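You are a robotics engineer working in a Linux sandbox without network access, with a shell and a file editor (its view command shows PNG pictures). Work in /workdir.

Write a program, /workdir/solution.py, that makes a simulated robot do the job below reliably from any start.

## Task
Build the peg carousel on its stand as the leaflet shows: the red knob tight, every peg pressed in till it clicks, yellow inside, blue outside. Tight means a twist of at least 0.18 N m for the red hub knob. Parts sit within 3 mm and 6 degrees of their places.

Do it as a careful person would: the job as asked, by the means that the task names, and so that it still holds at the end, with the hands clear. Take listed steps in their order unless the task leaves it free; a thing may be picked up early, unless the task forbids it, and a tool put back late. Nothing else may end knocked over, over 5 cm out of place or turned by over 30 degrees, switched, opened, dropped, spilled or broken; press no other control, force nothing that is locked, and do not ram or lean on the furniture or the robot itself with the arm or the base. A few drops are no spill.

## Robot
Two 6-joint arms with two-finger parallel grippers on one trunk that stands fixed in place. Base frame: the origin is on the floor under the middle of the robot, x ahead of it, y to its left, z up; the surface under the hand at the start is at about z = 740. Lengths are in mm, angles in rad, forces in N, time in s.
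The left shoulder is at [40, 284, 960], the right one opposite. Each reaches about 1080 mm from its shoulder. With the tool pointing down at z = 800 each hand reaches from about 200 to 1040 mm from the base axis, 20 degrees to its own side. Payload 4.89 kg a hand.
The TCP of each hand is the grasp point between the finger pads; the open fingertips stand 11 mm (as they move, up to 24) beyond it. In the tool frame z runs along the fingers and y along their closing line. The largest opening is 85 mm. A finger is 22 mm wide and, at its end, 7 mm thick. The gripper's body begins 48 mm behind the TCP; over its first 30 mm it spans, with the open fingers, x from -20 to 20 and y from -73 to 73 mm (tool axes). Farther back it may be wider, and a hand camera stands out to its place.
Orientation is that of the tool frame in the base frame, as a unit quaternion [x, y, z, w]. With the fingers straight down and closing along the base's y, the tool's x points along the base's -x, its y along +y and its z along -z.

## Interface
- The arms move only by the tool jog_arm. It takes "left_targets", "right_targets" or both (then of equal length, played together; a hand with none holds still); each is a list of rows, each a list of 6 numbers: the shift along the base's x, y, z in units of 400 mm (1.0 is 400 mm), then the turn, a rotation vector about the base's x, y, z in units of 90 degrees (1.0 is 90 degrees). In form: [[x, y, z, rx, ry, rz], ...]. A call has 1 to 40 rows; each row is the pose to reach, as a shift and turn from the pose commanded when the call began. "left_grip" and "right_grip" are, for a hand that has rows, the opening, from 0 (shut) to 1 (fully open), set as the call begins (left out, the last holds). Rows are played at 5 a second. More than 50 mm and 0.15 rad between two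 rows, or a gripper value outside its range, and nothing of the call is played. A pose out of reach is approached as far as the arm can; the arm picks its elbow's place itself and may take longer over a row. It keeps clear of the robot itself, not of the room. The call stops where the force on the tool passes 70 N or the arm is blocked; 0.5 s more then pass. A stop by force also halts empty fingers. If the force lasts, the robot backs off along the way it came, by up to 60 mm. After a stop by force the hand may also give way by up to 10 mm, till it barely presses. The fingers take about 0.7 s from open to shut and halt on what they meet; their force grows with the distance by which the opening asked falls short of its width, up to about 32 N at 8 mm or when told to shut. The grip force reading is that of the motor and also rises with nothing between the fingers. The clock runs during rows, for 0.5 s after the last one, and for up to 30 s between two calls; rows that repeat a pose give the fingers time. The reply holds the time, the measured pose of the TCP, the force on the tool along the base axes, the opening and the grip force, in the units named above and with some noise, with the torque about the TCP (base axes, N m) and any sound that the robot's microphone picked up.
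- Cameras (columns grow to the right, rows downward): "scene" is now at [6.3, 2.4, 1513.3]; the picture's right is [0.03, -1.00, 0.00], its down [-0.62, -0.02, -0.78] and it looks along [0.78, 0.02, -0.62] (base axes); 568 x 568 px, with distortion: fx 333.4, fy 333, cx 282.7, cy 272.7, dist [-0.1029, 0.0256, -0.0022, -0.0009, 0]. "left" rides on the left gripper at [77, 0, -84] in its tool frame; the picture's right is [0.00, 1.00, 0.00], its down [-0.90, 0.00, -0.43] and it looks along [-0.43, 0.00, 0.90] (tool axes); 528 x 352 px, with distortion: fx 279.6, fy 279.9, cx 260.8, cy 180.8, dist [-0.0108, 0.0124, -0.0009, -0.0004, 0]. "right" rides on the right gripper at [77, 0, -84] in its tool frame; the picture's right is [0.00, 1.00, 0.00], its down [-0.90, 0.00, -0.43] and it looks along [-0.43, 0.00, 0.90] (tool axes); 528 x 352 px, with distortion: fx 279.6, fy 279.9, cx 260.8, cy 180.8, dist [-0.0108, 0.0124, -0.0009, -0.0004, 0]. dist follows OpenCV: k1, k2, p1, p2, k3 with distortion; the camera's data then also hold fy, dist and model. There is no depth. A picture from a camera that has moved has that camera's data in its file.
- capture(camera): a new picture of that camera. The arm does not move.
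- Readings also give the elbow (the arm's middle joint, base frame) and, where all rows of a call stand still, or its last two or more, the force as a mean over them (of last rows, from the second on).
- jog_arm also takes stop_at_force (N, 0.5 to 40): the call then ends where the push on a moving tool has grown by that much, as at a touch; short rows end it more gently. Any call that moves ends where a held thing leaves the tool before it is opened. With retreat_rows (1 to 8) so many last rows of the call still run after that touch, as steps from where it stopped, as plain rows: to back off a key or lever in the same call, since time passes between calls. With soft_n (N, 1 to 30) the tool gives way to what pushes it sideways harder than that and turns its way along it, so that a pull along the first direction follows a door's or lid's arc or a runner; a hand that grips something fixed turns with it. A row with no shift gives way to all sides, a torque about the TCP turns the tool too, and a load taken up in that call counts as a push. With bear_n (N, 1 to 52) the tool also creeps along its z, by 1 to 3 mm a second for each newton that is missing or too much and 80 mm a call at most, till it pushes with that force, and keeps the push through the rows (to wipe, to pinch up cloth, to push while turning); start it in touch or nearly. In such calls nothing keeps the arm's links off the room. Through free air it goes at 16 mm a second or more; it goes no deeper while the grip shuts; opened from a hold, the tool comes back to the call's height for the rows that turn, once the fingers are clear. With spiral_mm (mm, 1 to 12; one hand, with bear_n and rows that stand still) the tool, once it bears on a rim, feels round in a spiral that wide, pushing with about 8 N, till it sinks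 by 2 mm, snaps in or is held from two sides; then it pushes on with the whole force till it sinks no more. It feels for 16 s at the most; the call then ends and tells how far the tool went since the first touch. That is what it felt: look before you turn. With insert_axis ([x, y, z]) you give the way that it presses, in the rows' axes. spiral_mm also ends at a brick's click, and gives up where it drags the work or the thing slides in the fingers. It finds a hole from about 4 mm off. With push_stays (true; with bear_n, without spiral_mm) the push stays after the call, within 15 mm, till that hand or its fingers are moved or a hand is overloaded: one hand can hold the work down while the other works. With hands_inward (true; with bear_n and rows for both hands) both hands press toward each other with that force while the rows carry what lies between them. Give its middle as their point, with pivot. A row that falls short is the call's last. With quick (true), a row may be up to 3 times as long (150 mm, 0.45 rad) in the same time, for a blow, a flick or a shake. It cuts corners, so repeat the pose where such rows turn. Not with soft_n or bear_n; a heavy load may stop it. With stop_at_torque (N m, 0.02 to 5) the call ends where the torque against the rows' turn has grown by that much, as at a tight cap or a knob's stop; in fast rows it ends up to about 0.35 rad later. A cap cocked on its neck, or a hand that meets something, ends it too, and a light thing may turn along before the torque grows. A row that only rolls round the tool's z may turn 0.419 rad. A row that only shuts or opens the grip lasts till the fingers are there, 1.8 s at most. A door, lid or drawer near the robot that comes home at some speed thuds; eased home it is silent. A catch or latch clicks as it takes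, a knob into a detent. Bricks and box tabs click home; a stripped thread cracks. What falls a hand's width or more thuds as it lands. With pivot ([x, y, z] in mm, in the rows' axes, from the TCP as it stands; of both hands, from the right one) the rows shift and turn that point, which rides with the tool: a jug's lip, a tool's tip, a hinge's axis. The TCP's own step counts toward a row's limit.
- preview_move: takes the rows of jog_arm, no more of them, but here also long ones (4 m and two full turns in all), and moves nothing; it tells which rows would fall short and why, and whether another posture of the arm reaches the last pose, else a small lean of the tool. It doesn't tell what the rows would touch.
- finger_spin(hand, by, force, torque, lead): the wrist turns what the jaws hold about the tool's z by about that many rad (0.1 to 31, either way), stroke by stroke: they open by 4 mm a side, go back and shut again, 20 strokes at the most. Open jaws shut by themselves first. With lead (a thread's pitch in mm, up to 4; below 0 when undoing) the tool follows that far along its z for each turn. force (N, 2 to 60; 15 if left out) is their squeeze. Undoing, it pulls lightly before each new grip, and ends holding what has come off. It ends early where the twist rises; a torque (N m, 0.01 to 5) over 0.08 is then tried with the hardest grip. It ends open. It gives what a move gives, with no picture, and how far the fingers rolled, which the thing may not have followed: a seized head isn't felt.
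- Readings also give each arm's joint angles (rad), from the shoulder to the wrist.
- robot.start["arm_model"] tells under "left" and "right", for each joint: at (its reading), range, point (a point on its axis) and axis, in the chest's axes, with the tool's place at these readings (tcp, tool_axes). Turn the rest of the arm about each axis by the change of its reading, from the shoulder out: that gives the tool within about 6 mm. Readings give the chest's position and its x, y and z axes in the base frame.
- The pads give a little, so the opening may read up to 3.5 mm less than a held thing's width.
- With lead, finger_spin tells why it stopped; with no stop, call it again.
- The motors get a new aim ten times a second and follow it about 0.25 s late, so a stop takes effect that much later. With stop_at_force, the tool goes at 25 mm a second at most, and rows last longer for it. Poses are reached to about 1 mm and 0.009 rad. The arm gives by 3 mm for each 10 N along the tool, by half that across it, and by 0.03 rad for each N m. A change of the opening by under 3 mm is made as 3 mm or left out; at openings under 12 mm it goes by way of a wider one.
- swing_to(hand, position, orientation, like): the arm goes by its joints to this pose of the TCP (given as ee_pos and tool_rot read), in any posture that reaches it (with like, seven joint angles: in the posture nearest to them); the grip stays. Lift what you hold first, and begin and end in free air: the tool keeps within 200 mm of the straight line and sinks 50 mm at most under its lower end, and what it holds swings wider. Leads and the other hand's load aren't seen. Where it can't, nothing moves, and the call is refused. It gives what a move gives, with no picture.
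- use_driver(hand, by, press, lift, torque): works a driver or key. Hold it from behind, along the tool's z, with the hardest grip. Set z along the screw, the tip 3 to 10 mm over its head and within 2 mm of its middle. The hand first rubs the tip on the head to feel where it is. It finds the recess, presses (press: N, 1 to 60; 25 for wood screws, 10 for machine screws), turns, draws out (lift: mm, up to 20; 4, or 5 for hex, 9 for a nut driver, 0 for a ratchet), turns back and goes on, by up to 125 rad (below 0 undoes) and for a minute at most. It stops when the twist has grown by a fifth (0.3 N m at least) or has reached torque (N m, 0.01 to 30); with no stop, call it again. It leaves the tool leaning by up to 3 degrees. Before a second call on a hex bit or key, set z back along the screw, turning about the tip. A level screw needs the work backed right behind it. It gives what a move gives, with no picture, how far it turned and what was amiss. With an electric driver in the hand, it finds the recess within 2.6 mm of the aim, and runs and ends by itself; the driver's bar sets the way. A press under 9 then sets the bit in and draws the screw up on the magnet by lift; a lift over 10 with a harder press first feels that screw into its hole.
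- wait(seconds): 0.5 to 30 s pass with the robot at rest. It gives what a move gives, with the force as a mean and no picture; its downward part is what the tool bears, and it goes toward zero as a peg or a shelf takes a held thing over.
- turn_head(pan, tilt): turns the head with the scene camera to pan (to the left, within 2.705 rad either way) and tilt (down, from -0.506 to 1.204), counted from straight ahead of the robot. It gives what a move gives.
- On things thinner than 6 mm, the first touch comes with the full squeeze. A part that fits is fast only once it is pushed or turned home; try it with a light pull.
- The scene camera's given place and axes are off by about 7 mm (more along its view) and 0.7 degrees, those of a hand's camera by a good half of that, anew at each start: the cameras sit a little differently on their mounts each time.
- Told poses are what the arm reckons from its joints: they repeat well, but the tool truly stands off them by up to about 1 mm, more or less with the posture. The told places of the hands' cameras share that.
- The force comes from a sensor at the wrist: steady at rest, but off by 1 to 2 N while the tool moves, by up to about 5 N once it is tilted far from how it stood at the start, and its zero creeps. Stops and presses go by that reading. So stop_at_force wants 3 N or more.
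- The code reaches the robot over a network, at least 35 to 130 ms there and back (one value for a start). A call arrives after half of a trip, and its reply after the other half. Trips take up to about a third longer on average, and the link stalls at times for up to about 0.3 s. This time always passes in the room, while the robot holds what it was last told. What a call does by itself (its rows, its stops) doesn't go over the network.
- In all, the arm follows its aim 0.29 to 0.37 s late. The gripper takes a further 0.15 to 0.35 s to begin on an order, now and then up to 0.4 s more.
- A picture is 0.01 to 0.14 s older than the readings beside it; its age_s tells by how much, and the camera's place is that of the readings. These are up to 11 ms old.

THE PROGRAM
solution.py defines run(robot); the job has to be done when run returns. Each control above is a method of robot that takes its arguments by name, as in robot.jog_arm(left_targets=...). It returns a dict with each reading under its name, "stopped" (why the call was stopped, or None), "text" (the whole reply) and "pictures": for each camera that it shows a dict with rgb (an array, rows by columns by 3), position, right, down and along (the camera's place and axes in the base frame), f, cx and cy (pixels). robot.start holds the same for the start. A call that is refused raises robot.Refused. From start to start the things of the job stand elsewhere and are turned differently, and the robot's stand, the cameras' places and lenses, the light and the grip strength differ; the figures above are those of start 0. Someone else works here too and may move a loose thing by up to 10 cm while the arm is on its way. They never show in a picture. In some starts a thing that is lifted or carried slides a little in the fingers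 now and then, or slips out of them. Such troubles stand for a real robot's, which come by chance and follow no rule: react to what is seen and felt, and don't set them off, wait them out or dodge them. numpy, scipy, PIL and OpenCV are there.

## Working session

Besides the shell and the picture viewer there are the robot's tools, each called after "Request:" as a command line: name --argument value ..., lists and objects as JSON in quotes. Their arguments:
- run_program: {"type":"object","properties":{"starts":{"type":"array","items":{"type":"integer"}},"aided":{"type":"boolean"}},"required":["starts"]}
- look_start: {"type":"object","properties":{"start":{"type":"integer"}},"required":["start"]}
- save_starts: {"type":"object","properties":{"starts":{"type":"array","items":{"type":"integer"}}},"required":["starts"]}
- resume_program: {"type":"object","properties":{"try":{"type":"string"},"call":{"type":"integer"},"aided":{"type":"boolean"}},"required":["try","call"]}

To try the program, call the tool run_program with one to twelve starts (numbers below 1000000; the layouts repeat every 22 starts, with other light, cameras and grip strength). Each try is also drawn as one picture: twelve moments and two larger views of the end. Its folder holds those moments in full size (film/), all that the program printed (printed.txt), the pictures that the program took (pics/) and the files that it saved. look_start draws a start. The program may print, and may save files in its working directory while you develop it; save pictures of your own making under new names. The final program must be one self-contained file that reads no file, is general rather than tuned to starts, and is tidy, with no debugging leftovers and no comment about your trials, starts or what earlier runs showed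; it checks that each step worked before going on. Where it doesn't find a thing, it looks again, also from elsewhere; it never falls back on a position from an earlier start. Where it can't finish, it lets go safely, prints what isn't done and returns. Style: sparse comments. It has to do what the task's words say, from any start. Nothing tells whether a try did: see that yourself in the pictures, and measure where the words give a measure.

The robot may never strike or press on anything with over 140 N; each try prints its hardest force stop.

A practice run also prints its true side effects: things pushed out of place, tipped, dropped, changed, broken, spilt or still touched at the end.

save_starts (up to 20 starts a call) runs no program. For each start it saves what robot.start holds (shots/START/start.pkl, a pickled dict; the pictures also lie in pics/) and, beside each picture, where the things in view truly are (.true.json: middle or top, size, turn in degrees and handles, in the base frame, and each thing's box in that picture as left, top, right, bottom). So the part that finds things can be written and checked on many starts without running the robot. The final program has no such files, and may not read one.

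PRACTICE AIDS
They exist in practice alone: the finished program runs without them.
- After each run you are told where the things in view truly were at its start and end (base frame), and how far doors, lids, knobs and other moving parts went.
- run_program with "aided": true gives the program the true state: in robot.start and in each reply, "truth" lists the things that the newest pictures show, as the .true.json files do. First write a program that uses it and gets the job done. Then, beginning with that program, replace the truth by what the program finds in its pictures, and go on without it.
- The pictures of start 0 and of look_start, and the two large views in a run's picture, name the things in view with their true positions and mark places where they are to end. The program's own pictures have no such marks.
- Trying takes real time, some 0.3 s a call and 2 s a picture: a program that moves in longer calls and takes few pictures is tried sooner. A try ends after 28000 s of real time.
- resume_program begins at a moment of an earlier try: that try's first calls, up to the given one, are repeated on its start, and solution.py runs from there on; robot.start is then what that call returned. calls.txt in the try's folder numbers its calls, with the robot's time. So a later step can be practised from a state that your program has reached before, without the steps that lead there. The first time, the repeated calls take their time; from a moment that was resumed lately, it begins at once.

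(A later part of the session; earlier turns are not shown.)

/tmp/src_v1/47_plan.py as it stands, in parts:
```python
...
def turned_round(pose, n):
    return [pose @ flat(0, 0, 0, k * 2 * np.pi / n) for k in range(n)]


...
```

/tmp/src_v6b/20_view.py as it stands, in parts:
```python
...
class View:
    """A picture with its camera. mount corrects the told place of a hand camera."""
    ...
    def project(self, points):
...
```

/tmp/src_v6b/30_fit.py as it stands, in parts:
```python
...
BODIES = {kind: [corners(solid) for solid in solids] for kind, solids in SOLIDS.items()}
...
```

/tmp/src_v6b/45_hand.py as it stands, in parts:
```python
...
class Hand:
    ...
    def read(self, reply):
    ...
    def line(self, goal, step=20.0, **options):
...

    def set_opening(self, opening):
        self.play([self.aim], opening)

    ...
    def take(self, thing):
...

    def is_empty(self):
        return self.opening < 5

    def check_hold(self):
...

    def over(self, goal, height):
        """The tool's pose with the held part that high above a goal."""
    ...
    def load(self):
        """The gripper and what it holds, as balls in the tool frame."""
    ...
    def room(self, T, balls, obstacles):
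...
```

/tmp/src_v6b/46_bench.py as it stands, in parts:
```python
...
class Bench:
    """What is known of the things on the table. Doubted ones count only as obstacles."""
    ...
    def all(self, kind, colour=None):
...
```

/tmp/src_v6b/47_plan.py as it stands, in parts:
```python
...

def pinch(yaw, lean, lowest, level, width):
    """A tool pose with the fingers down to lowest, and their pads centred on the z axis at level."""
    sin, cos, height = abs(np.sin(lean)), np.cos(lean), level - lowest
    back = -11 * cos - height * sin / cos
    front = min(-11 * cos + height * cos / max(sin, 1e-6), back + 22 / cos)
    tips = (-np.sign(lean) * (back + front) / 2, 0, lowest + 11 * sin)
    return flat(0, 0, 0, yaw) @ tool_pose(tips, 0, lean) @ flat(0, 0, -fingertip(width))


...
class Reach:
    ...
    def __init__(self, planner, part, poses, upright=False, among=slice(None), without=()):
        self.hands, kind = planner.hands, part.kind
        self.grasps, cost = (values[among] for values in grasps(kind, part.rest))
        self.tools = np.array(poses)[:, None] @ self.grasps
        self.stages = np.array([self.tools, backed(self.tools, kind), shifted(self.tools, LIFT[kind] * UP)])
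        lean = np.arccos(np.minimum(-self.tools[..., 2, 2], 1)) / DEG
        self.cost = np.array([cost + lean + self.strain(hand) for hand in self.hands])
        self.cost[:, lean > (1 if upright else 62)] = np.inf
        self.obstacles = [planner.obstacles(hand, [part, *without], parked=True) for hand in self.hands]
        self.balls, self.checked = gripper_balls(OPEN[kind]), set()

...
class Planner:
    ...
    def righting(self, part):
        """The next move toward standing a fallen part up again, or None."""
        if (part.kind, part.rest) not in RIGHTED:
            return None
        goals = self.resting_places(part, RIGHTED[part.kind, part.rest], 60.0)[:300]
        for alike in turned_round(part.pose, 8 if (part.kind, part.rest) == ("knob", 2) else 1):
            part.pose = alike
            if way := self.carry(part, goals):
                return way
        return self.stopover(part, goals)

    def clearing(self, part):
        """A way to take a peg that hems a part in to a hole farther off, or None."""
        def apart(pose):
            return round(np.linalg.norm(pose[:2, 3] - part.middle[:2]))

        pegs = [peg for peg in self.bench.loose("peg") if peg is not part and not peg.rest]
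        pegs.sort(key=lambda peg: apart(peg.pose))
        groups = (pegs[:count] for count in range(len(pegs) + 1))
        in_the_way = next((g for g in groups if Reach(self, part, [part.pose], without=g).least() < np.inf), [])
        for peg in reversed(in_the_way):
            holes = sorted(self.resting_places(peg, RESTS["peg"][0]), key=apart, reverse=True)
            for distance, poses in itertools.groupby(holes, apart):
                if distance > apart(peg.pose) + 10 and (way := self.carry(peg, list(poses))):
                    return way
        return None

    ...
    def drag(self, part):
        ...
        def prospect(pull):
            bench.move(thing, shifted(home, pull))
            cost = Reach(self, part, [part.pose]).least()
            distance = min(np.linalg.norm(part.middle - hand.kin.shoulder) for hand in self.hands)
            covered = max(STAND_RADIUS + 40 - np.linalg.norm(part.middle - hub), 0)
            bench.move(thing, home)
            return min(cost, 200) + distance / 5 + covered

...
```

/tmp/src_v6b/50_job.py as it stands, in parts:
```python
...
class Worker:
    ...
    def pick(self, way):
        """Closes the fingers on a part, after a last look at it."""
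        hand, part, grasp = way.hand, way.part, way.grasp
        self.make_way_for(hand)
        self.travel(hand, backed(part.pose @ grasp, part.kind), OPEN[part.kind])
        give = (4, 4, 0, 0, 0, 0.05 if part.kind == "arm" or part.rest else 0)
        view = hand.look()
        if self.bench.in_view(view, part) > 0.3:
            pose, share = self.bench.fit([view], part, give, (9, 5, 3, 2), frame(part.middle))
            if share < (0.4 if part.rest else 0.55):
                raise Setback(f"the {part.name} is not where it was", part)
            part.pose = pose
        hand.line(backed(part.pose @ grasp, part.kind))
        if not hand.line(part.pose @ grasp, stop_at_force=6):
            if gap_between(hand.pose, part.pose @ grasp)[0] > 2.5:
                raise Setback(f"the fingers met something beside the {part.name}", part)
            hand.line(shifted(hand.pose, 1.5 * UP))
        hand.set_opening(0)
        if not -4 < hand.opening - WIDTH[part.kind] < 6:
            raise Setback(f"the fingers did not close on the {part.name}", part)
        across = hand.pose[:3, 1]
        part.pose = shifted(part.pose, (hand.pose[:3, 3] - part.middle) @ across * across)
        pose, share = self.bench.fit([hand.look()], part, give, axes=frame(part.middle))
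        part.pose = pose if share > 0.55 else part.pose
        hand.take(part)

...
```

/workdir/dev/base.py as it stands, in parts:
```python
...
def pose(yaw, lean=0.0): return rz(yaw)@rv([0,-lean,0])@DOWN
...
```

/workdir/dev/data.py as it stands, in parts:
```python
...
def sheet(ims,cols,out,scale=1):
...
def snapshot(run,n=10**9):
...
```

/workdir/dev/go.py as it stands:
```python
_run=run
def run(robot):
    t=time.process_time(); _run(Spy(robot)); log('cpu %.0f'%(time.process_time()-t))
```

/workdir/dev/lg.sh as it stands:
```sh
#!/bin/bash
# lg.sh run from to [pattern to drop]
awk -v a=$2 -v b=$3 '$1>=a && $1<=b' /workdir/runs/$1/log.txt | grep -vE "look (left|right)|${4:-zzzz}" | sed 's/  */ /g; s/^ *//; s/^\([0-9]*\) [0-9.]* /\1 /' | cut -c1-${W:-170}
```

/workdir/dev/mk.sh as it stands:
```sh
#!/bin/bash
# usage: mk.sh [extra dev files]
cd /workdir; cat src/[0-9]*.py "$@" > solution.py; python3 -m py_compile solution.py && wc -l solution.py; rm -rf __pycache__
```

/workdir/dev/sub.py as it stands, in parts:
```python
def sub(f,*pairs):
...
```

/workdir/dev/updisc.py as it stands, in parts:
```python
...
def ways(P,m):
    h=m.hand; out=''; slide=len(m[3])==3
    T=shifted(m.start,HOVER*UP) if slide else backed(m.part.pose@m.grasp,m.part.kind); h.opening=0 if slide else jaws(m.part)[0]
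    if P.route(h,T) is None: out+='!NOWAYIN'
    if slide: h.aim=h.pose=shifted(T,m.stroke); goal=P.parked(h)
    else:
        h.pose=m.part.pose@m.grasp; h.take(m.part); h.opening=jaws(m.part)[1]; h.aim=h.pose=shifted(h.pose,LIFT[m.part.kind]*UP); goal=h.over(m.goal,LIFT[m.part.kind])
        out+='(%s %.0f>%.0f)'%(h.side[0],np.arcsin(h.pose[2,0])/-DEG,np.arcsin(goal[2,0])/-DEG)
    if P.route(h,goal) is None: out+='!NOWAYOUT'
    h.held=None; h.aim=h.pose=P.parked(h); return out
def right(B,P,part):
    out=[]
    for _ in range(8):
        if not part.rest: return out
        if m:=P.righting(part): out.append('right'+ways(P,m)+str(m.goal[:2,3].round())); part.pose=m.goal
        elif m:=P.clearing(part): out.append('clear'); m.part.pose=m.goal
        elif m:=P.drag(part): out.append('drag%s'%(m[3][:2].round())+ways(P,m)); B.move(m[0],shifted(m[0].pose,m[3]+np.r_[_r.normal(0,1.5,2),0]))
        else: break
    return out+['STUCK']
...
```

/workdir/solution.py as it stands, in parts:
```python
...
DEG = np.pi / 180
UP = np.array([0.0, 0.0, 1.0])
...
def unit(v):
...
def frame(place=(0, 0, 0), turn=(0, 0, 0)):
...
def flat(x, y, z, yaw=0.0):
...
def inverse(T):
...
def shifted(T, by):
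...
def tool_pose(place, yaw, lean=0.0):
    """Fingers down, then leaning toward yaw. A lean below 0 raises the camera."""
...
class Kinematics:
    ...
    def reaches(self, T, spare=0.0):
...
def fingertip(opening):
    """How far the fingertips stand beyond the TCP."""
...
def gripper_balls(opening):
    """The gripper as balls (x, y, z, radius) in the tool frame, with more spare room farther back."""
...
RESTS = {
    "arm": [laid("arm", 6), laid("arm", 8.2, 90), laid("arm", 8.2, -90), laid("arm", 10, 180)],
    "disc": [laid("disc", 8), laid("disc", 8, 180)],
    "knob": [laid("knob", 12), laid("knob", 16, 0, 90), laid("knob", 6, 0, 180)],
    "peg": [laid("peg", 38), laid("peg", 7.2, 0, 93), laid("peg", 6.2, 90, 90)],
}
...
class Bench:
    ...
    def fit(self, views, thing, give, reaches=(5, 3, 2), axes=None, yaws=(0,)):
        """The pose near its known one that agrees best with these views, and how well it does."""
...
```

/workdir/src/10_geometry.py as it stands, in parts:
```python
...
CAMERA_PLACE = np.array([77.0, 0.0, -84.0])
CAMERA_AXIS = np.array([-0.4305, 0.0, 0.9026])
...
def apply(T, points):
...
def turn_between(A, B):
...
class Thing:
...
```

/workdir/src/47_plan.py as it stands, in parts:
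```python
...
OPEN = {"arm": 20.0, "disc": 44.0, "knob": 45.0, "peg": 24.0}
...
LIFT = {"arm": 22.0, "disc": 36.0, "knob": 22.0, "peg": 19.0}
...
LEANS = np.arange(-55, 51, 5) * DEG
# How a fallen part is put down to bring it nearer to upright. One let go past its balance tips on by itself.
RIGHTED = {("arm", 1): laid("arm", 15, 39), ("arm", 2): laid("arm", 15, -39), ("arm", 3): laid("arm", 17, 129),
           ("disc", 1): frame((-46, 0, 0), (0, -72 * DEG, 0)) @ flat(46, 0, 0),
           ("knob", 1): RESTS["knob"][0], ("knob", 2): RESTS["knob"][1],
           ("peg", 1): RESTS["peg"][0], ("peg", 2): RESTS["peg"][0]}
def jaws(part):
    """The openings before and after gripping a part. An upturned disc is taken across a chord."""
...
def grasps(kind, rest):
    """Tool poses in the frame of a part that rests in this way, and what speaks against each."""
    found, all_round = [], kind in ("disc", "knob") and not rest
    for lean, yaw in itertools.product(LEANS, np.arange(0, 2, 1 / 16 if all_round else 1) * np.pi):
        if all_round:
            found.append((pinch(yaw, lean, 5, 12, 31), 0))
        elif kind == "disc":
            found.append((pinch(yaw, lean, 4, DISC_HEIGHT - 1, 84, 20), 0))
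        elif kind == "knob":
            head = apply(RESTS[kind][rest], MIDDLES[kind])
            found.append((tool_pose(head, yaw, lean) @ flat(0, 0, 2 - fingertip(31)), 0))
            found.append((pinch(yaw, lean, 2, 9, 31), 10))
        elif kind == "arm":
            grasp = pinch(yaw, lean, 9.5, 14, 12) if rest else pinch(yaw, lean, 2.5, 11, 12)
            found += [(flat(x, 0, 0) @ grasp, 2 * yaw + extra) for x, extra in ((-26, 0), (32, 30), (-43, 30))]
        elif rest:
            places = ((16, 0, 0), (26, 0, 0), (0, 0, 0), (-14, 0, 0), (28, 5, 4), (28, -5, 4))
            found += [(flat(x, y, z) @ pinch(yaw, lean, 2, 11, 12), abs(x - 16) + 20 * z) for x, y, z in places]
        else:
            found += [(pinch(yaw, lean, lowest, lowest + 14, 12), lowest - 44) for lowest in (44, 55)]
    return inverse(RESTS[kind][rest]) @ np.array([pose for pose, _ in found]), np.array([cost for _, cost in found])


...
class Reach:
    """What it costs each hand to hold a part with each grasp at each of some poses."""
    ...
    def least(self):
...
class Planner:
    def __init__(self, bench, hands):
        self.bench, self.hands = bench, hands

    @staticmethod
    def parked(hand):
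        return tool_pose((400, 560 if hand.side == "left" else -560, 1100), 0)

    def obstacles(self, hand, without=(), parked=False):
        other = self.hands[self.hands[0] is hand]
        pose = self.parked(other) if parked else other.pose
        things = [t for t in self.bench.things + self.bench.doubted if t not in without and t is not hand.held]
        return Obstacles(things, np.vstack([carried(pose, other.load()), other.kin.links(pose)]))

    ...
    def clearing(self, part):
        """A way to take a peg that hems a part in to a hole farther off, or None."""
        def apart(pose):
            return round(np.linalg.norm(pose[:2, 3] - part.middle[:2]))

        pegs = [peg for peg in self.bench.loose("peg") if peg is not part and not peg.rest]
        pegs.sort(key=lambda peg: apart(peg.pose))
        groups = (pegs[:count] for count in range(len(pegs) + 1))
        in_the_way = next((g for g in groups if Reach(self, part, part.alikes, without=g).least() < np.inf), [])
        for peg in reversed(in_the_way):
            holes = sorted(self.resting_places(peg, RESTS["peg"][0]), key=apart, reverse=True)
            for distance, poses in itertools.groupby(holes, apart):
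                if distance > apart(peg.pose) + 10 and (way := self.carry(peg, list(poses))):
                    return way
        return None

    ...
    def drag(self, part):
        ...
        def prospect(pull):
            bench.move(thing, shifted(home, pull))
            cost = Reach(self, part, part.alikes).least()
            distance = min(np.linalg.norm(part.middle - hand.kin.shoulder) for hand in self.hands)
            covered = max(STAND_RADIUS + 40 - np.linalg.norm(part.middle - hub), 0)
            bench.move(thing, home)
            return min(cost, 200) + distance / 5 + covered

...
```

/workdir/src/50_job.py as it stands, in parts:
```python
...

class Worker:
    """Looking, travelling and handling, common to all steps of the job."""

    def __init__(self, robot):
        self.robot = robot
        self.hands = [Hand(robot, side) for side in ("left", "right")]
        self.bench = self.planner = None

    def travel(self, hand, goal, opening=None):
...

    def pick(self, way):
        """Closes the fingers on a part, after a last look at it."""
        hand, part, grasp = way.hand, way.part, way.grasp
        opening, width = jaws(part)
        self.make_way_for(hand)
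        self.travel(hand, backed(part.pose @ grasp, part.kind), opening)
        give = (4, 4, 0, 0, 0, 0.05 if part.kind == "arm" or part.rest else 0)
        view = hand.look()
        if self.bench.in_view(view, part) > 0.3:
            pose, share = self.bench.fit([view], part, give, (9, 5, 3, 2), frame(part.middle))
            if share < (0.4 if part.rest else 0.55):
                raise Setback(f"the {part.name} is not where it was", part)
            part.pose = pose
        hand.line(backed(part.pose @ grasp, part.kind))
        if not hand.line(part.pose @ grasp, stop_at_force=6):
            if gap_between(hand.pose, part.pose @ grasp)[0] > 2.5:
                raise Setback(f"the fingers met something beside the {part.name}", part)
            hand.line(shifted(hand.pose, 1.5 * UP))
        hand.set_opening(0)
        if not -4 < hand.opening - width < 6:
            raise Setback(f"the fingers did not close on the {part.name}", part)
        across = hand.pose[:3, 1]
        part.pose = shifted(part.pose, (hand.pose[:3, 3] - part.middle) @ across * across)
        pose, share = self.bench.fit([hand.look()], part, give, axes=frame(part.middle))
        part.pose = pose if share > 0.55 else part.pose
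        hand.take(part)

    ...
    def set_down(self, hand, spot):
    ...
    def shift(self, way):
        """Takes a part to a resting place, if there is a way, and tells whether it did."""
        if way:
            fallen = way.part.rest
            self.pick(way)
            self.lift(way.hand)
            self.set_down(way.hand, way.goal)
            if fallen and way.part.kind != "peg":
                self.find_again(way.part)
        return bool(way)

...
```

View /tmp/a.png

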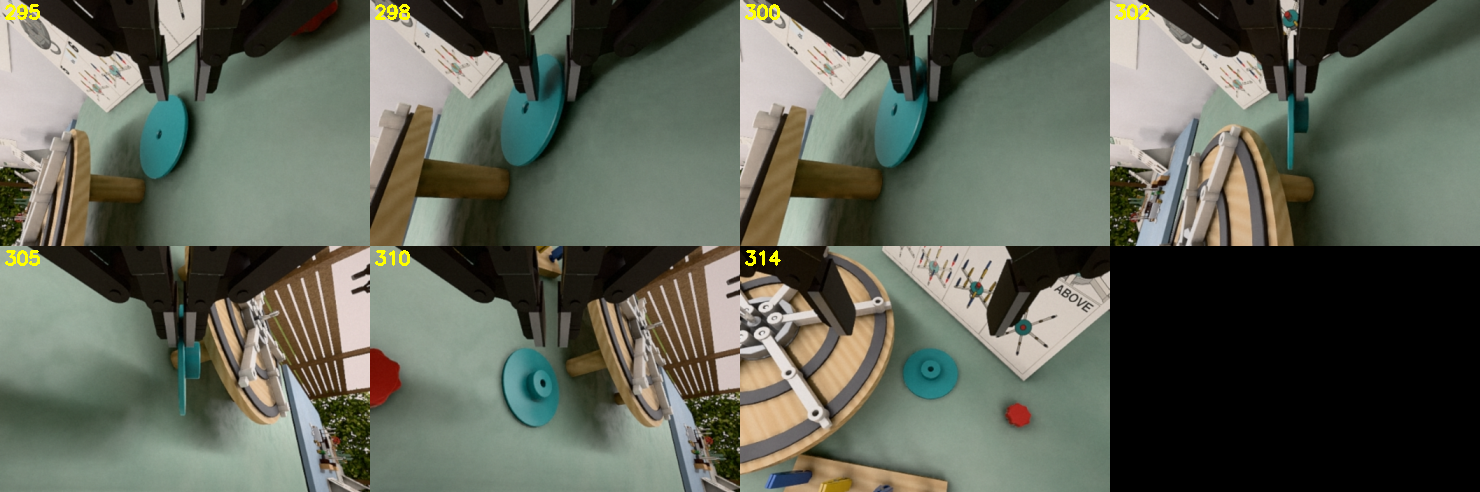

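```bash
cd /workdir && grep -h "left the tool" runs/0[2-3]*/log.txt | sed 's/.* o \([0-9.]*\) .*/\1/' | sort -n | uniq -c | tr '\n' ';'; echo; cp /tmp/src_v6b/47_plan.py /tmp/src_v6b/50_job.py src/ && python3 - <<'E'
exec(open('dev/sub.py').read())
sub('src/45_hand.py','return self.opening < 5','return self.opening < 2')
sub('src/47_plan.py',
'''# How a fallen part is put down''','''# The upturned disc is pinched by its rim with one finger below, which levers it in line with the fingers.
AT_RIM = tool_pose((-46, 0, 7.5), 0, 52 * DEG) @ flat(-9, 0, -fingertip(18))
LEVERED = inverse(RESTS["disc"][1]) @ AT_RIM @ frame((-2, 0, 62), (0, np.pi / 2, 0))
# How a fallen part is put down''',
'''           ("knob", 1): RESTS["knob"][0],''','''           ("disc", 1): flat(16, 0, 40) @ AT_RIM @ flat(0, 0, 0, np.pi) @ inverse(AT_RIM) @ RESTS["disc"][1],
           ("knob", 1): RESTS["knob"][0],''',
'''def pinch(yaw, lean, lowest, level, width):
''','''def opening_for(part):
    return 18.0 if part.kind == "disc" and part.rest else OPEN[part.kind]


def pinch(yaw, lean, lowest, level, width):
''',
'''    found, all_round = [], kind''','''    if kind == "disc" and rest:
        return inverse(RESTS[kind][rest]) @ turned_round(AT_RIM @ flat(0, 0, 0, np.pi / 2), 2), np.zeros(2)
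    found, all_round = [], kind''',
'gripper_balls(OPEN[kind]), set()','gripper_balls(opening_for(part)), set()',
'''        for alike in turned_round(part.pose, 8 if (part.kind, part.rest) == ("knob", 2) else 1):
''','''        for alike in part.alikes:
''',
'Reach(self, part, [part.pose], without=g).least()','Reach(self, part, part.alikes, without=g).least()',
'cost = Reach(self, part, [part.pose]).least()','cost = Reach(self, part, part.alikes).least()')
sub('src/50_job.py',
'''    def pick(self, way):
        """Closes the fingers on a part, after a last look at it."""
''','''    def approach(self, way):
        """Puts the open fingers round a part, after a last look at it."""
''',
'''part.kind), OPEN[part.kind])
        give = (4, 4, 0, 0, 0, 0.05 if part.kind == "arm" or part.rest else 0)
''','''part.kind), opening_for(part))
''',
'''fit([view], part, give, (9, 5, 3, 2), frame(part.middle))''','''fit([view], part, leeway(part), (9, 5, 3, 2), frame(part.middle))''',
'''            hand.line(shifted(hand.pose, 1.5 * UP))
        hand.set_opening(0)
''','''            hand.line(shifted(hand.pose, 1.5 * UP))

    def pick(self, way):
        hand, part = way.hand, way.part
        self.approach(way)
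        hand.set_opening(0)
''',
'part, give, axes=frame(part.middle))','part, leeway(part), axes=frame(part.middle))',
'''class Worker:''','''def leeway(part):
    """How far a resting part may be off its known pose."""
    return 4, 4, 0, 0, 0, 0.05 if part.kind == "arm" or part.rest else 0


class Worker:''',
'''    @staticmethod
    def lift(hand):''','''    def pick_by_rim(self, way):
        hand, disc = way.hand, way.part
        self.approach(way)
        hand.line(shifted(hand.aim, 11 * unit(hand.aim[:3, 2] * (1, 1, 0))), stop_at_force=6)
        hand.set_opening(0)
        hand.line(shifted(hand.aim, 45 * UP), stop_at_force=20)
        disc.pose = hand.pose @ inverse(way.grasp) @ LEVERED
        hand.take(disc)
        hand.check_hold()

    @staticmethod
    def lift(hand):''',
'''            fallen = way.part.rest
            self.pick(way)
            self.lift(way.hand)
            self.set_down(way.hand, way.goal)
''','''            fallen, goal = way.part.rest, way.goal
            if fallen and way.part.kind == "disc":
                self.pick_by_rim(way)
                goal = goal @ LEVERED
            else:
                self.pick(way)
            self.lift(way.hand)
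            self.set_down(way.hand, goal)
''')
sub('dev/updisc.py','jaws(m.part)[0]','opening_for(m.part)',
"h.pose=m.part.pose@m.grasp; h.take(m.part); h.opening=jaws(m.part)[1]; h.aim=h.pose=shifted(h.pose,LIFT[m.part.kind]*UP); goal=h.over(m.goal,LIFT[m.part.kind])",
"h.pose=m.part.pose@m.grasp; m.part.pose=m.part.pose@LEVERED; h.take(m.part); h.opening=4; T=shifted(h.pose,11*unit(h.pose[:3,2]*(1,1,0))); h.aim=h.pose=shifted(T,81*UP); goal=h.over(m.goal@LEVERED,LIFT[m.part.kind]); O=P.obstacles(h); out+=' room %.0f %.0f reach %d'%(min(h.room(shifted(T,z*UP),gripper_balls(4),O) for z in (10,30,45,60,81)),min(h.room(shifted(T,z*UP),h.load(),O) for z in (50,65,81)),h.kin.reaches(h.aim))",
"out+='(%s %.0f>%.0f)'%(h.side[0],np.arcsin(h.pose[2,0])/-DEG,np.arcsin(goal[2,0])/-DEG)","out+=h.side[0]",
"part.pose=m.goal\n        elif m:=P.clearing","return out\n        elif m:=P.clearing")
E
dev/mk.sh; awk 'length>120' solution.py
for s in 0 1; do OMP_NUM_THREADS=1 timeout 500 python3 dev/updisc.py $s 20 > /tmp/u$s.txt 2>&1 & done; wait; cat /tmp/u[01].txt
```

```text
     28 0.0;      1 78.3;
1932 solution.py
3 [ 985. -170.] reach 958 hub 216 right room 18 10 reach 1r[ 644. -490.] 0s
9 [ 901. -433.] reach 841 hub 260 drag[-41.  23.] right room 13 10 reach 1r[ 574. -671.] 3s
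4 [ 988. -107.] reach 979 hub 250 right room 12 10 reach 1r[644. 221.] 0s
20 [1080.   17.] reach 1097 hub 321 STUCK 4s
8 [904. 449.] reach 845 hub 193 drag[ 10. -17.] right room -3 -5 reach 1l[403. 771.] 3s
4 [ 959. -126.] reach 945 hub 250 drag[-41. -71.] right room 5 10 reach 1r[ 710. -101.] 3s
4 [ 898. -105.] reach 895 hub 207 right room 7 10 reach 1r[ 710. -101.] 0s
6 [ 999. -129.] reach 983 hub 223 right room 18 10 reach 1r[ 631. -102.] 0s
2 [954. -82.] reach 955 hub 266 drag[ -0. -82.] right room 18 10 reach 1r[613. 268.] 3s
9 [ 861. -463.] reach 803 hub 282 drag[ 0. 82.] right room 18 10 reach 1r[760.  11.] 3s
2 [913.   1.] reach 951 hub 175 drag[ -0. -75.] right room 13 10 reach 1r[ 739. -354.] 4s
10 [965. -93.] reach 962 hub 191 drag[-35. -20.] right room 18 -3 reach 1r[ 782. -434.] 3s
3 [1011. -185.] reach 980 hub 246 right room 14 10 reach 1r[ 644. -490.] 0s
8 [920. 434.] reach 860 hub 210 right room -1 -3 reach 1l[403. 771.] 0s
4 [1010. -140.] reach 990 hub 290 right room 15 10 reach 1r[644. 221.] 0s
17 [ 947. -445.] reach 887 hub 313 right room 17 10 reach 1r[750.  34.] 0s
19 [ 924. -138.] reach 908 hub 206 right room 18 10 reach 1r[ 879. -157.] 0s
12 [1016. -127.] reach 1000 hub 248 right room 18 10 reach 1r[657. 246.] 0s
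11 [ 955. -153.] reach 934 hub 225 right room 18 10 reach 1r[641. 106.] 0s
3 [ 941. -194.] reach 910 hub 205 right room 18 9 reach 1r[ 636. -400.] 0s
2 [981. -56.] reach 990 hub 262 right room 18 10 reach 1r[ 739. -354.] 0s
9 [ 919. -396.] reach 859 hub 231 right room 18 10 reach 1r[760.  11.] 0s
19 [ 989. -148.] reach 968 hub 253 right room 18 10 reach 1r[625. 167.] 0s
1 [ 886. -412.] reach 826 hub 244 right room 18 10 reach 1r[727.   9.] 0s
8 [995. 359.] reach 937 hub 301 drag[-82.   0.] drag[-41. -23.] drag[ 0. 20.] drag[-14. -23.] drag[14. 23.] drag[-14. -23.] drag[14. 23.] drag[-14. -23.] STUCK 20s
0 [984. -79.] reach 985 hub 193 right room 18 -5 reach 1r[634. 222.] 1s
0 [1009. -134.] reach 991 hub 246 drag[-47.   0.] right room 18 8 reach 1r[634. 222.] 3s
6 [1003. -209.] reach 966 hub 283 right room 18 10 reach 1r[ 631. -102.] 0s
3 [ 950. -221.] reach 912 hub 232 drag[-71. -41.] right room 14 10 reach 1r[ 644. -490.] 2s
12 [ 992. -164.] reach 967 hub 264 drag[ -0. -82.] right room 6 10 reach 1r[657. 246.] 3s
13 [922. -98.] reach 920 hub 236 drag[ 38. -65.] right room 18 10 reach 1r[631. 246.] 3s
17 [ 849. -410.] reach 789 hub 252 drag[-41. -71.] right room 16 10 reach 1r[750.  34.] 3s
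9 [ 936. -431.] reach 876 hub 270 right room 18 10 reach 1r[760.  11.] 0s
18 [ 940. -273.] reach 892 hub 218 right room 5 10 reach 1r[ 654. -564.] 0s
13 [924. -71.] reach 932 hub 213 drag[ -0. -40.] right room 2 10 reach 1r[631. 246.] 3s
17 [ 922. -441.] reach 862 hub 299 drag[-82.   0.] right room 18 10 reach 1r[ 564. -648.] 3s
17 [ 819. -335.] reach 764 hub 175 right room 18 -2 reach 1r[750.  34.] 0s
10 [1042.  -62.] reach 1045 hub 228 drag[-38. -65.] right room 12 10 reach 1r[656. 248.] 3s
15 [1010. -214.] reach 972 hub 252 drag[-41. -71.] right room 9 10 reach 1r[642. 216.] 2s
2 [1068.  -84.] reach 1063 hub 344 drag[-65.  37.] right room 9 10 reach 1r[613. 268.] 2s
```

```bash
cd /workdir && python3 - <<'E'
exec(open('dev/sub.py').read())
sub('src/50_job.py','''        hand.line(shifted(hand.aim, 11 * unit(hand.aim[:3, 2] * (1, 1, 0))), stop_at_force=6)
        hand.set_opening(0)
        hand.line(shifted(hand.aim, 45 * UP), stop_at_force=20)
''','''        at_rim = hand.aim
        hand.line(shifted(at_rim, 11 * unit(at_rim[:3, 2] * (1, 1, 0))), stop_at_force=6)
        hand.set_opening(0)
        hand.line(shifted(at_rim, 45 * UP), stop_at_force=20)
''')
E
dev/res.sh 036_start3303 54 None "[('disc','teal'),('knob','red')]"
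```

```text
2039 solution.py
```

Request:
resume_program --try "036_start3303" --call 250

```text
start 3303: the program ran to its end; ended at 772 s after 76 calls; force stops 0; side effects: none; picture: runs/039_start3303/film.png
truly, at the start (base frame, mm): carousel arm middle [675.0, 180.0, 748.0], turned -128.0 degrees; carousel arm middle [776.0, 236.0, 748.0], turned -100.0 degrees; carousel arm middle [830.0, 253.0, 748.0], turned -90.0 degrees; carousel arm middle [874.0, 259.0, 748.0], turned -94.0 degrees; carousel arm middle [920.0, 307.0, 748.0], turned -96.0 degrees; carousel arm middle [1041.0, 225.0, 748.0], turned -102.0 degrees; locking disc middle [970.0, -241.0, 748.0], turned -107.0 degrees; red hub knob middle [1000.0, -347.0, 749.0], turned -115.0 degrees; yellow swivel peg middle [645.0, -264.0, 784.0], turned -55.0 degrees; yellow swivel peg middle [784.0, -357.0, 784.0], turned -55.0 degrees; yellow swivel peg middle [774.0, -238.0, 784.0], turned -55.0 degrees; yellow swivel peg middle [705.0, -349.0, 784.0], turned -55.0 degrees; yellow swivel peg middle [695.0, -230.0, 784.0], turned -55.0 degrees; yellow swivel peg middle [833.0, -323.0, 784.0], turned -55.0 degrees; blue swivel peg middle [724.0, -272.0, 784.0], turned -55.0 degrees; blue swivel peg middle [675.0, -307.0, 784.0], turned -55.0 degrees
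truly, at the end (base frame, mm): carousel arm middle [823.0, -119.0, 837.0], turned -90.0 degrees; carousel arm middle [742.0, -72.0, 837.0], turned -150.0 degrees; carousel arm middle [824.0, 66.0, 837.0], turned 90.0 degrees; carousel arm middle [904.0, 20.0, 837.0], turned 32.0 degrees; carousel arm middle [743.0, 20.0, 837.0], turned 150.0 degrees; carousel arm middle [904.0, -72.0, 837.0], turned -29.0 degrees; locking disc middle [824.0, -26.0, 853.0], turned -101.0 degrees; red hub knob middle [824.0, -27.0, 870.0], turned -100.0 degrees; yellow swivel peg middle [774.0, -238.0, 784.0], turned -55.0 degrees; blue swivel peg middle [744.0, -195.0, 784.0], turned -55.0 degrees; carousel hub middle [824.0, -27.0, 814.0], turned -92.0 degrees; peg block middle [739.0, -293.0, 748.0], turned -55.0 degrees; carousel leaflet middle [1178.0, -127.0, 873.0], turned -97.0 degrees
done
```

```bash
cd /workdir && W=150 dev/lg.sh 039_start3303 54 112 "notice|fit_pose|search" | head -70
```

```text
54 fit_part ('disc', 'teal') =====
54 righting PLAN teal disc [ 963. -188. 747.] True 
55 jog_ r 1 {'right_grip': 0.21} p [939.5, -234.5, 881.0] F [-1.5, 0.8, 0.1] o 18.1 
56 jog_ r 17 p [960.5, -290.1, 802.0] F [-0.2, 0.3, -1.3] o 18.1 
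57 fit disc share 1.00 moved [ 0.56 -0.05 -0. ] rpy[0. 0. 0.3]
58 jog_ r 1 p [960.0, -289.2, 802.6] F [-0.2, 0.0, -1.1] o 18.1 
59 jog_ r 3 {'stop_at_force': 6} p [960.6, -246.6, 768.9] F [-1.1, -0.3, -0.9] o 18.1 
60 jog_ r 1 {'stop_at_force': 6} p [961.6, -235.6, 768.5] F [-0.9, -0.6, -2.3] o 18.1 
61 jog_ r 1 {'right_grip': 0.0} p [961.3, -235.3, 770.5] F [-0.6, 0.8, 2.4] o 10.1 
62 jog_ r 3 {'stop_at_force': 20} p [961.2, -246.3, 813.2] F [-0.6, 0.2, -2.6] o 4.0 
63 jog_ r 2 {'stop_at_force': 20} p [961.3, -246.2, 849.3] F [-0.1, -0.3, -2.3] o 4.0 
63 set_down [ 644.17 -510.15 769.58] rpy[ 0. -38. 90.]
64 jog_ r 22 p [651.9, -459.0, 1064.5] F [-0.4, -0.1, -0.2] o 4.0 
65 jog_ r 10 p [644.5, -462.5, 845.1] F [-0.8, -0.3, 0.4] o 4.0 
66 check_grip 
66 fit disc share 0.85 moved [-0.01 -0.72 0.01] rpy[-0. 0. -0.]
67 jog_ r 3 {'stop_at_force': 4} p [643.8, -462.1, 802.1] F [-1.0, 1.0, 3.5] o 4.0 
67 lower HEIGHT -6.8
68 jog_ r 1 {'right_grip': 0.09} p [643.8, -462.2, 799.9] F [-0.4, 0.9, 0.5] o 8.0 
69 jog_ r 5 p [643.3, -418.7, 834.5] F [-0.2, -0.2, 0.0] o 8.0 
70 jog_ r 11 p [656.2, -516.7, 963.6] F [-0.3, -0.4, -1.2] o 8.0 
71 jog_ r 1 {'right_grip': 1.0} p [656.2, -516.7, 963.5] F [-0.3, -0.2, -1.1] o 85.3 
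72 spot_stray [ 647.71 -506.38 748. ] rpy[ 0. 0. 45.]
73 jog_ r 13 p [644.7, -480.1, 880.6] F [-1.1, -0.4, 0.3] o 85.3 
75 jog_ r 13 p [621.9, -502.6, 880.5] F [-0.2, 1.1, 0.0] o 85.3 
77 jog_ r 13 p [637.1, -530.6, 880.5] F [-0.5, 0.4, 0.4] o 85.3 
78 pick right teal disc rest 0 [ 643.05 -506.26 740. ] rpy[0. 0. 2.1] lean 0
79 jog_ r 1 {'right_grip': 0.52} p [637.1, -530.5, 880.5] F [-0.4, 0.2, 0.2] o 44.1 
80 jog_ r 15 p [643.1, -506.8, 802.1] F [-0.4, 0.0, 0.6] o 44.1 
81 fit disc share 0.99 moved [0.4 0.23 0. ] rpy[0. 0. 0.]
82 jog_ r 1 p [643.1, -505.6, 802.0] F [-0.5, -0.1, 0.4] o 44.1 
83 jog_ r 2 {'stop_at_force': 6} p [643.1, -505.9, 768.3] F [-0.4, -0.1, 0.0] o 44.1 
84 jog_ r 1 {'right_grip': 0.0} p [643.1, -505.8, 768.3] F [-0.5, -0.1, 0.0] o 31.5 
85 fit disc share 0.91 moved [0.47 0.18 0. ] rpy[0. 0. 0.]
86 jog_ r 2 {'stop_at_force': 20} p [643.1, -505.6, 803.8] F [-0.9, 0.0, -0.9] o 31.5 
87 jog_ r 22 p [823.3, -25.9, 935.6] F [-0.4, -0.2, -0.2] o 31.5 
88 jog_ r 4 p [823.8, -26.2, 909.5] F [-0.9, 0.2, 0.5] o 31.5 
89 check_grip 
89 fit disc share 0.86 moved [ 0.11 -0.1 0. ] rpy[ 0. 0. -0.]
89 slip_on [823.49 -25.99 844.96] rpy[ 0. 0. 34.5]
90 jog_ r 1 p [822.8, -26.0, 903.9] F [-0.8, 0.3, 0.2] o 31.5 
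91 jog_ r 2 {'stop_at_force': 5} p [822.9, -26.6, 873.2] F [-0.4, -0.2, 1.6] o 31.5 stopped in row 2 (right hand): FORCE
91 lower HEIGHT -0.1
91 leave 
92 jog_ r 1 {'right_grip': 0.52} p [822.9, -26.6, 873.2] F [-0.7, 0.0, 0.8] o 43.7 
93 jog_ r 3 p [822.6, -26.6, 907.0] F [-0.9, -0.4, -0.5] o 43.7 
94 fit disc share 0.78 moved [-0.41 -0.31 0. ] rpy[ 0. 0. -2.9]
94 fit_part ('knob', 'red') =====
94 stopover PLAN red knob [1000. -347. 752.] True 
94 pick right red knob rest 0 [ 999.85 -346.9 740. ] rpy[ 0. 0. -2.9] lean 10
95 jog_ r 16 p [991.4, -346.4, 800.0] F [-0.7, -0.1, 1.3] o 43.7 
96 fit knob share 1.00 moved [0.09 0.22 0. ] rpy[0. 0. 0.3]
97 jog_ r 1 p [991.4, -346.4, 799.9] F [-0.5, -0.1, 2.0] o 43.7 
98 jog_ r 2 {'stop_at_force': 6} p [996.2, -346.8, 769.5] F [-1.1, 0.0, 0.9] o 43.7 
99 jog_ r 1 {'right_grip': 0.0} p [996.2, -346.8, 769.6] F [-1.3, 0.0, 1.3] o 32.3 
100 fit knob share 0.87 moved [-0.25 0.2 0. ] rpy[ 0. 0. -1.4]
101 jog_ r 2 {'stop_at_force': 20} p [996.3, -346.9, 791.7] F [-0.7, 0.0, -0.4] o 32.3 
101 set_down [ 763.49 -470.99 740. ] rpy[0. 0. 0.]
102 jog_ r 11 p [759.6, -471.2, 791.5] F [-0.6, 0.9, 0.1] o 31.9 
103 check_grip 
103 fit knob share 0.95 moved [-0.04 -0.06 -0. ] rpy[-0. 0. 4.3]
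104 jog_ r 2 {'stop_at_force': 4} p [759.9, -471.3, 769.6] F [-1.0, 0.2, 2.4] o 31.9 stopped in row 2 (right hand): FORCE
104 lower HEIGHT 0.0
105 jog_ r 1 {'right_grip': 0.53} p [759.8, -471.3, 769.6] F [-1.0, -0.3, 0.7] o 44.7 
106 jog_ r 3 p [754.4, -470.8, 799.3] F [-0.7, 0.6, 0.3] o 44.7 
106 pick right red knob rest 0 [ 763.49 -470.99 740. ] rpy[0. 0. 0.] lean 0
107 jog_ r 5 p [763.5, -470.8, 798.1] F [-0.9, 0.1, 0.2] o 44.7 
108 fit knob share 0.97 moved [ 0.43 -0.08 0. ] rpy[0. 0. 2.8]
109 jog_ r 1 p [764.3, -470.9, 798.1] F [-1.2, 0.5, 0.0] o 44.7 
110 jog_ r 2 {'stop_at_force': 6} p [764.6, -471.2, 769.0] F [-1.1, -0.4, 0.2] o 44.7 
```

```bash
cd /workdir && dev/mk.sh dev/trace.py dev/go.py
```

```text
2028 solution.py
```

Request:
run_program --starts '[3312,3303]'

```text
start 3312: the program ran to its end; ended at 1093 s after 574 calls; force stops 0; side effects: none; picture: runs/040_start3312/film.png
truly, at the start (base frame, mm): carousel arm middle [714.0, 370.0, 748.0], turned -94.0 degrees; carousel arm middle [780.0, 333.0, 748.0], turned -85.0 degrees; carousel arm middle [818.0, 366.0, 748.0], turned -89.0 degrees; carousel arm middle [858.0, 356.0, 748.0], turned -89.0 degrees; carousel arm middle [1007.0, 269.0, 748.0], turned -74.0 degrees; carousel arm middle [925.0, 413.0, 748.0], turned -77.0 degrees; locking disc middle [1050.0, -172.0, 748.0], turned -55.0 degrees; red hub knob middle [946.0, -287.0, 749.0], turned -87.0 degrees; yellow swivel peg middle [717.0, -169.0, 784.0], turned -71.0 degrees; yellow swivel peg middle [823.0, -298.0, 784.0], turned -71.0 degrees; yellow swivel peg middle [847.0, -180.0, 784.0], turned -71.0 degrees; yellow swivel peg middle [750.0, -268.0, 784.0], turned -71.0 degrees; yellow swivel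 peg middle [773.0, -150.0, 784.0], turned -71.0 degrees; yellow swivel peg middle [880.0, -279.0, 784.0], turned -71.0 degrees; blue swivel peg middle [790.0, -199.0, 784.0], turned -71.0 degrees; blue swivel peg middle [733.0, -218.0, 784.0], turned -71.0 degrees
truly, at the end (base frame, mm): carousel arm middle [927.0, 109.0, 837.0], turned 34.0 degrees; carousel arm middle [773.0, 6.0, 837.0], turned -146.0 degrees; carousel arm middle [856.0, -35.0, 837.0], turned -86.0 degrees; carousel arm middle [767.0, 99.0, 837.0], turned 154.0 degrees; carousel arm middle [933.0, 16.0, 837.0], turned -26.0 degrees; carousel arm middle [846.0, 150.0, 837.0], turned 93.0 degrees; locking disc middle [850.0, 58.0, 853.0], turned -53.0 degrees; red hub knob middle [850.0, 58.0, 870.0], turned -68.0 degrees; yellow swivel peg middle [845.0, 152.0, 873.0], turned -86.0 degrees; yellow swivel peg middle [935.0, 15.0, 873.0], turned -27.0 degrees; yellow swivel peg middle [765.0, 100.0, 873.0], turned -27.0 degrees; yellow swivel peg middle [929.0, 110.0, 873.0], turned 34.0 degrees; yellow swivel peg middle [771.0, 5.0, 873.0], turned 33.0 degrees; yellow swivel peg middle [857.0, -37.0, 873.0], turned 93.0 degrees; blue swivel peg middle [711.0, 126.0, 873.0], turned -26.0 degrees; blue swivel peg middle [842.0, 212.0, 873.0], turned -87.0 degrees
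Setback: the white arm has slipped out.
Setback: the blue peg has slipped out.
The carousel is built.

start 3303: the program ran to its end; ended at 1207 s after 639 calls; force stops 0; side effects: none; picture: runs/040_start3303/film.png
truly, at the start (base frame, mm): carousel arm middle [675.0, 180.0, 748.0], turned -128.0 degrees; carousel arm middle [776.0, 236.0, 748.0], turned -100.0 degrees; carousel arm middle [830.0, 253.0, 748.0], turned -90.0 degrees; carousel arm middle [874.0, 259.0, 748.0], turned -94.0 degrees; carousel arm middle [920.0, 307.0, 748.0], turned -96.0 degrees; carousel arm middle [1041.0, 225.0, 748.0], turned -102.0 degrees; locking disc middle [970.0, -241.0, 748.0], turned -107.0 degrees; red hub knob middle [1000.0, -347.0, 749.0], turned -115.0 degrees; yellow swivel peg middle [645.0, -264.0, 784.0], turned -55.0 degrees; yellow swivel peg middle [784.0, -357.0, 784.0], turned -55.0 degrees; yellow swivel peg middle [774.0, -238.0, 784.0], turned -55.0 degrees; yellow swivel peg middle [705.0, -349.0, 784.0], turned -55.0 degrees; yellow swivel peg middle [695.0, -230.0, 784.0], turned -55.0 degrees; yellow swivel peg middle [833.0, -323.0, 784.0], turned -55.0 degrees; blue swivel peg middle [724.0, -272.0, 784.0], turned -55.0 degrees; blue swivel peg middle [675.0, -307.0, 784.0], turned -55.0 degrees
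truly, at the end (base frame, mm): carousel arm middle [819.0, -119.0, 837.0], turned -93.0 degrees; carousel arm middle [745.0, 24.0, 837.0], turned 148.0 degrees; carousel arm middle [828.0, 67.0, 837.0], turned 87.0 degrees; carousel arm middle [741.0, -68.0, 837.0], turned -153.0 degrees; carousel arm middle [906.0, 17.0, 837.0], turned 27.0 degrees; carousel arm middle [901.0, -77.0, 837.0], turned -33.0 degrees; locking disc middle [824.0, -27.0, 853.0], turned -88.0 degrees; red hub knob middle [823.0, -26.0, 870.0], turned -100.0 degrees; yellow swivel peg middle [828.0, 69.0, 873.0], turned -94.0 degrees; yellow swivel peg middle [903.0, -78.0, 873.0], turned -34.0 degrees; yellow swivel peg middle [739.0, -69.0, 873.0], turned 27.0 degrees; yellow swivel peg middle [908.0, 18.0, 873.0], turned 27.0 degrees; yellow swivel peg middle [744.0, 25.0, 873.0], turned -32.0 degrees; yellow swivel peg middle [819.0, -121.0, 873.0], turned 87.0 degrees; blue swivel peg middle [816.0, -181.0, 873.0], turned 88.0 degrees; blue swivel peg middle [831.0, 129.0, 873.0], turned -93.0 degrees
Setback: the yellow peg has slipped out.
The carousel is built.
```

```bash
cd /workdir && python3 dev/sum.py 040; grep -n capture runs/035_start3312/calls.txt | awk '$1+0>225 && $1+0<482 {printf "%s ", $1}'; echo; cat > dev/clean.py <<'E'
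exec(open('/workdir/dev/data.py').read())
def cview(run,n,hands,opening):
    b=glob.glob(f'/workdir/runs/{run}/pics/{n:03d}_*t.png')[0][:-4]; p=json.load(open(b+'.json')); p['rgb']=cv2.imread(b+'.png')[...,::-1]
    v=View(p); C=frame(CAMERA_PLACE); C[:3,:3]=np.array([(0,1,0),(-.9026,0,-.4305),CAMERA_AXIS]).T
    m,g,_=hands[b.endswith('right')]; return View(p,v.told@inverse(C),opening,m,g)
def zoom(v,things,p,half=60,scale=3):
    im=cv2.resize(np.clip(v.rgb*1.3,0,255).astype(np.uint8),None,fx=scale,fy=scale,interpolation=cv2.INTER_CUBIC)
    for t in things:
        for sh in BODIES[t.kind]:
            px=(v.project(apply(t.pose,sh))+0.5)*scale-0.5; cv2.polylines(im,[cv2.convexHull(np.round(px*8).astype(np.int32))],True,(255,0,255),1,cv2.LINE_AA,3)
    c=np.round(v.project(np.array(p))*scale).astype(int); h=half*scale; im=np.pad(im,((h,h),(h,h),(0,0)))
    return np.ascontiguousarray(im[c[1]:c[1]+2*h,c[0]+h//3:c[0]+2*h-h//3][::-1,::-1])
E
cat > /tmp/t.py <<'E'
exec(open('/workdir/dev/clean.py').read())
S=pickle.load(open('/workdir/runs/040_start3312/states.pkl','rb')); n=min(S); H=S[n]['hands']; B,P,_=snapshot('040_start3312',n)
ims=[]
for a,bs in ((268,(272,282)),(494,(497,499))):
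    v=cview('035_start3312',a,H,11.5); peg=min(B.all('peg'),key=lambda t:np.linalg.norm(t.middle-v.tool[:3,3])); B2=Bench(B.stand.pose)
    print(a,'lean',np.arcsin(v.tool[2,0])/-DEG,'share at grip',B2.fit([v],peg,(4,4,0,0,0,0))[1]); g=inverse(v.tool)@peg.pose; ims.append(zoom(v,[peg],peg.middle))
    for b in bs:
        w=cview('035_start3312',b,H,11.5); t=Thing('peg',w.tool@g,peg.colour); ims.append(zoom(w,[t],t.middle))
        p,s=B2.fit([w],t,(.5,.5,0,0,0,0),(3,2)); q,s2=B2.fit([w],t,(3,0.3,5,0.005,0.1,0.005),(12,8,5,3,2),w.tool@flat(0,0,12))
        print(b,s,s2,(q-t.pose)[:3,3],turn_between(t.pose,q)/DEG); ims.append(zoom(w,[Thing('peg',q,'')],t.middle))
sheet(ims,5,'/tmp/a.png')
E
python3 /tmp/t.py
```

```text
040_start3303 clicks 12 Fmax 28 122:drag; 130:drag; 350:SLIP yellow peg; 350:yellow peg has slipped out; 556:drag
040_start3312 clicks 12 Fmax 26 111:SLIP white arm; 111:HEARD thud ; 111:white arm has slipped out; 532:SLIP blue peg; 532:blue peg has slipped out
229:229 233:233 242:242 273:273 276:276 280:280 284:284 286:286 300:300 304:304 307:307 309:309 327:327 331:331 334:334 336:336 353:353 357:357 361:361 363:363 381:381 385:385 389:389 406:406 410:410 413:413 433:433 435:435 437:437 442:442 446:446 449:449 451:451 481:481 
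268 lean -0.16836834265979833 share at grip 0.9230769230769231
272 0.5121951219512195 0.74 [-3.74 -3.68 -8.27] [-2.08  2.35  0.03]
282 0.47368421052631576 0.3333333333333333 [-3.26  7.5   3.59] [7.56 2.86 0.08]
494 lean -24.83046946872069 share at grip 1.0
497 0.9375 0.9375 [ 0.02 -0.27 -0.03] [-0.26 -0.02  0.01]
499 0.0 0.8 [-0.58  6.83 -0.2 ] [ 5.28  0.45 -0.02]
```

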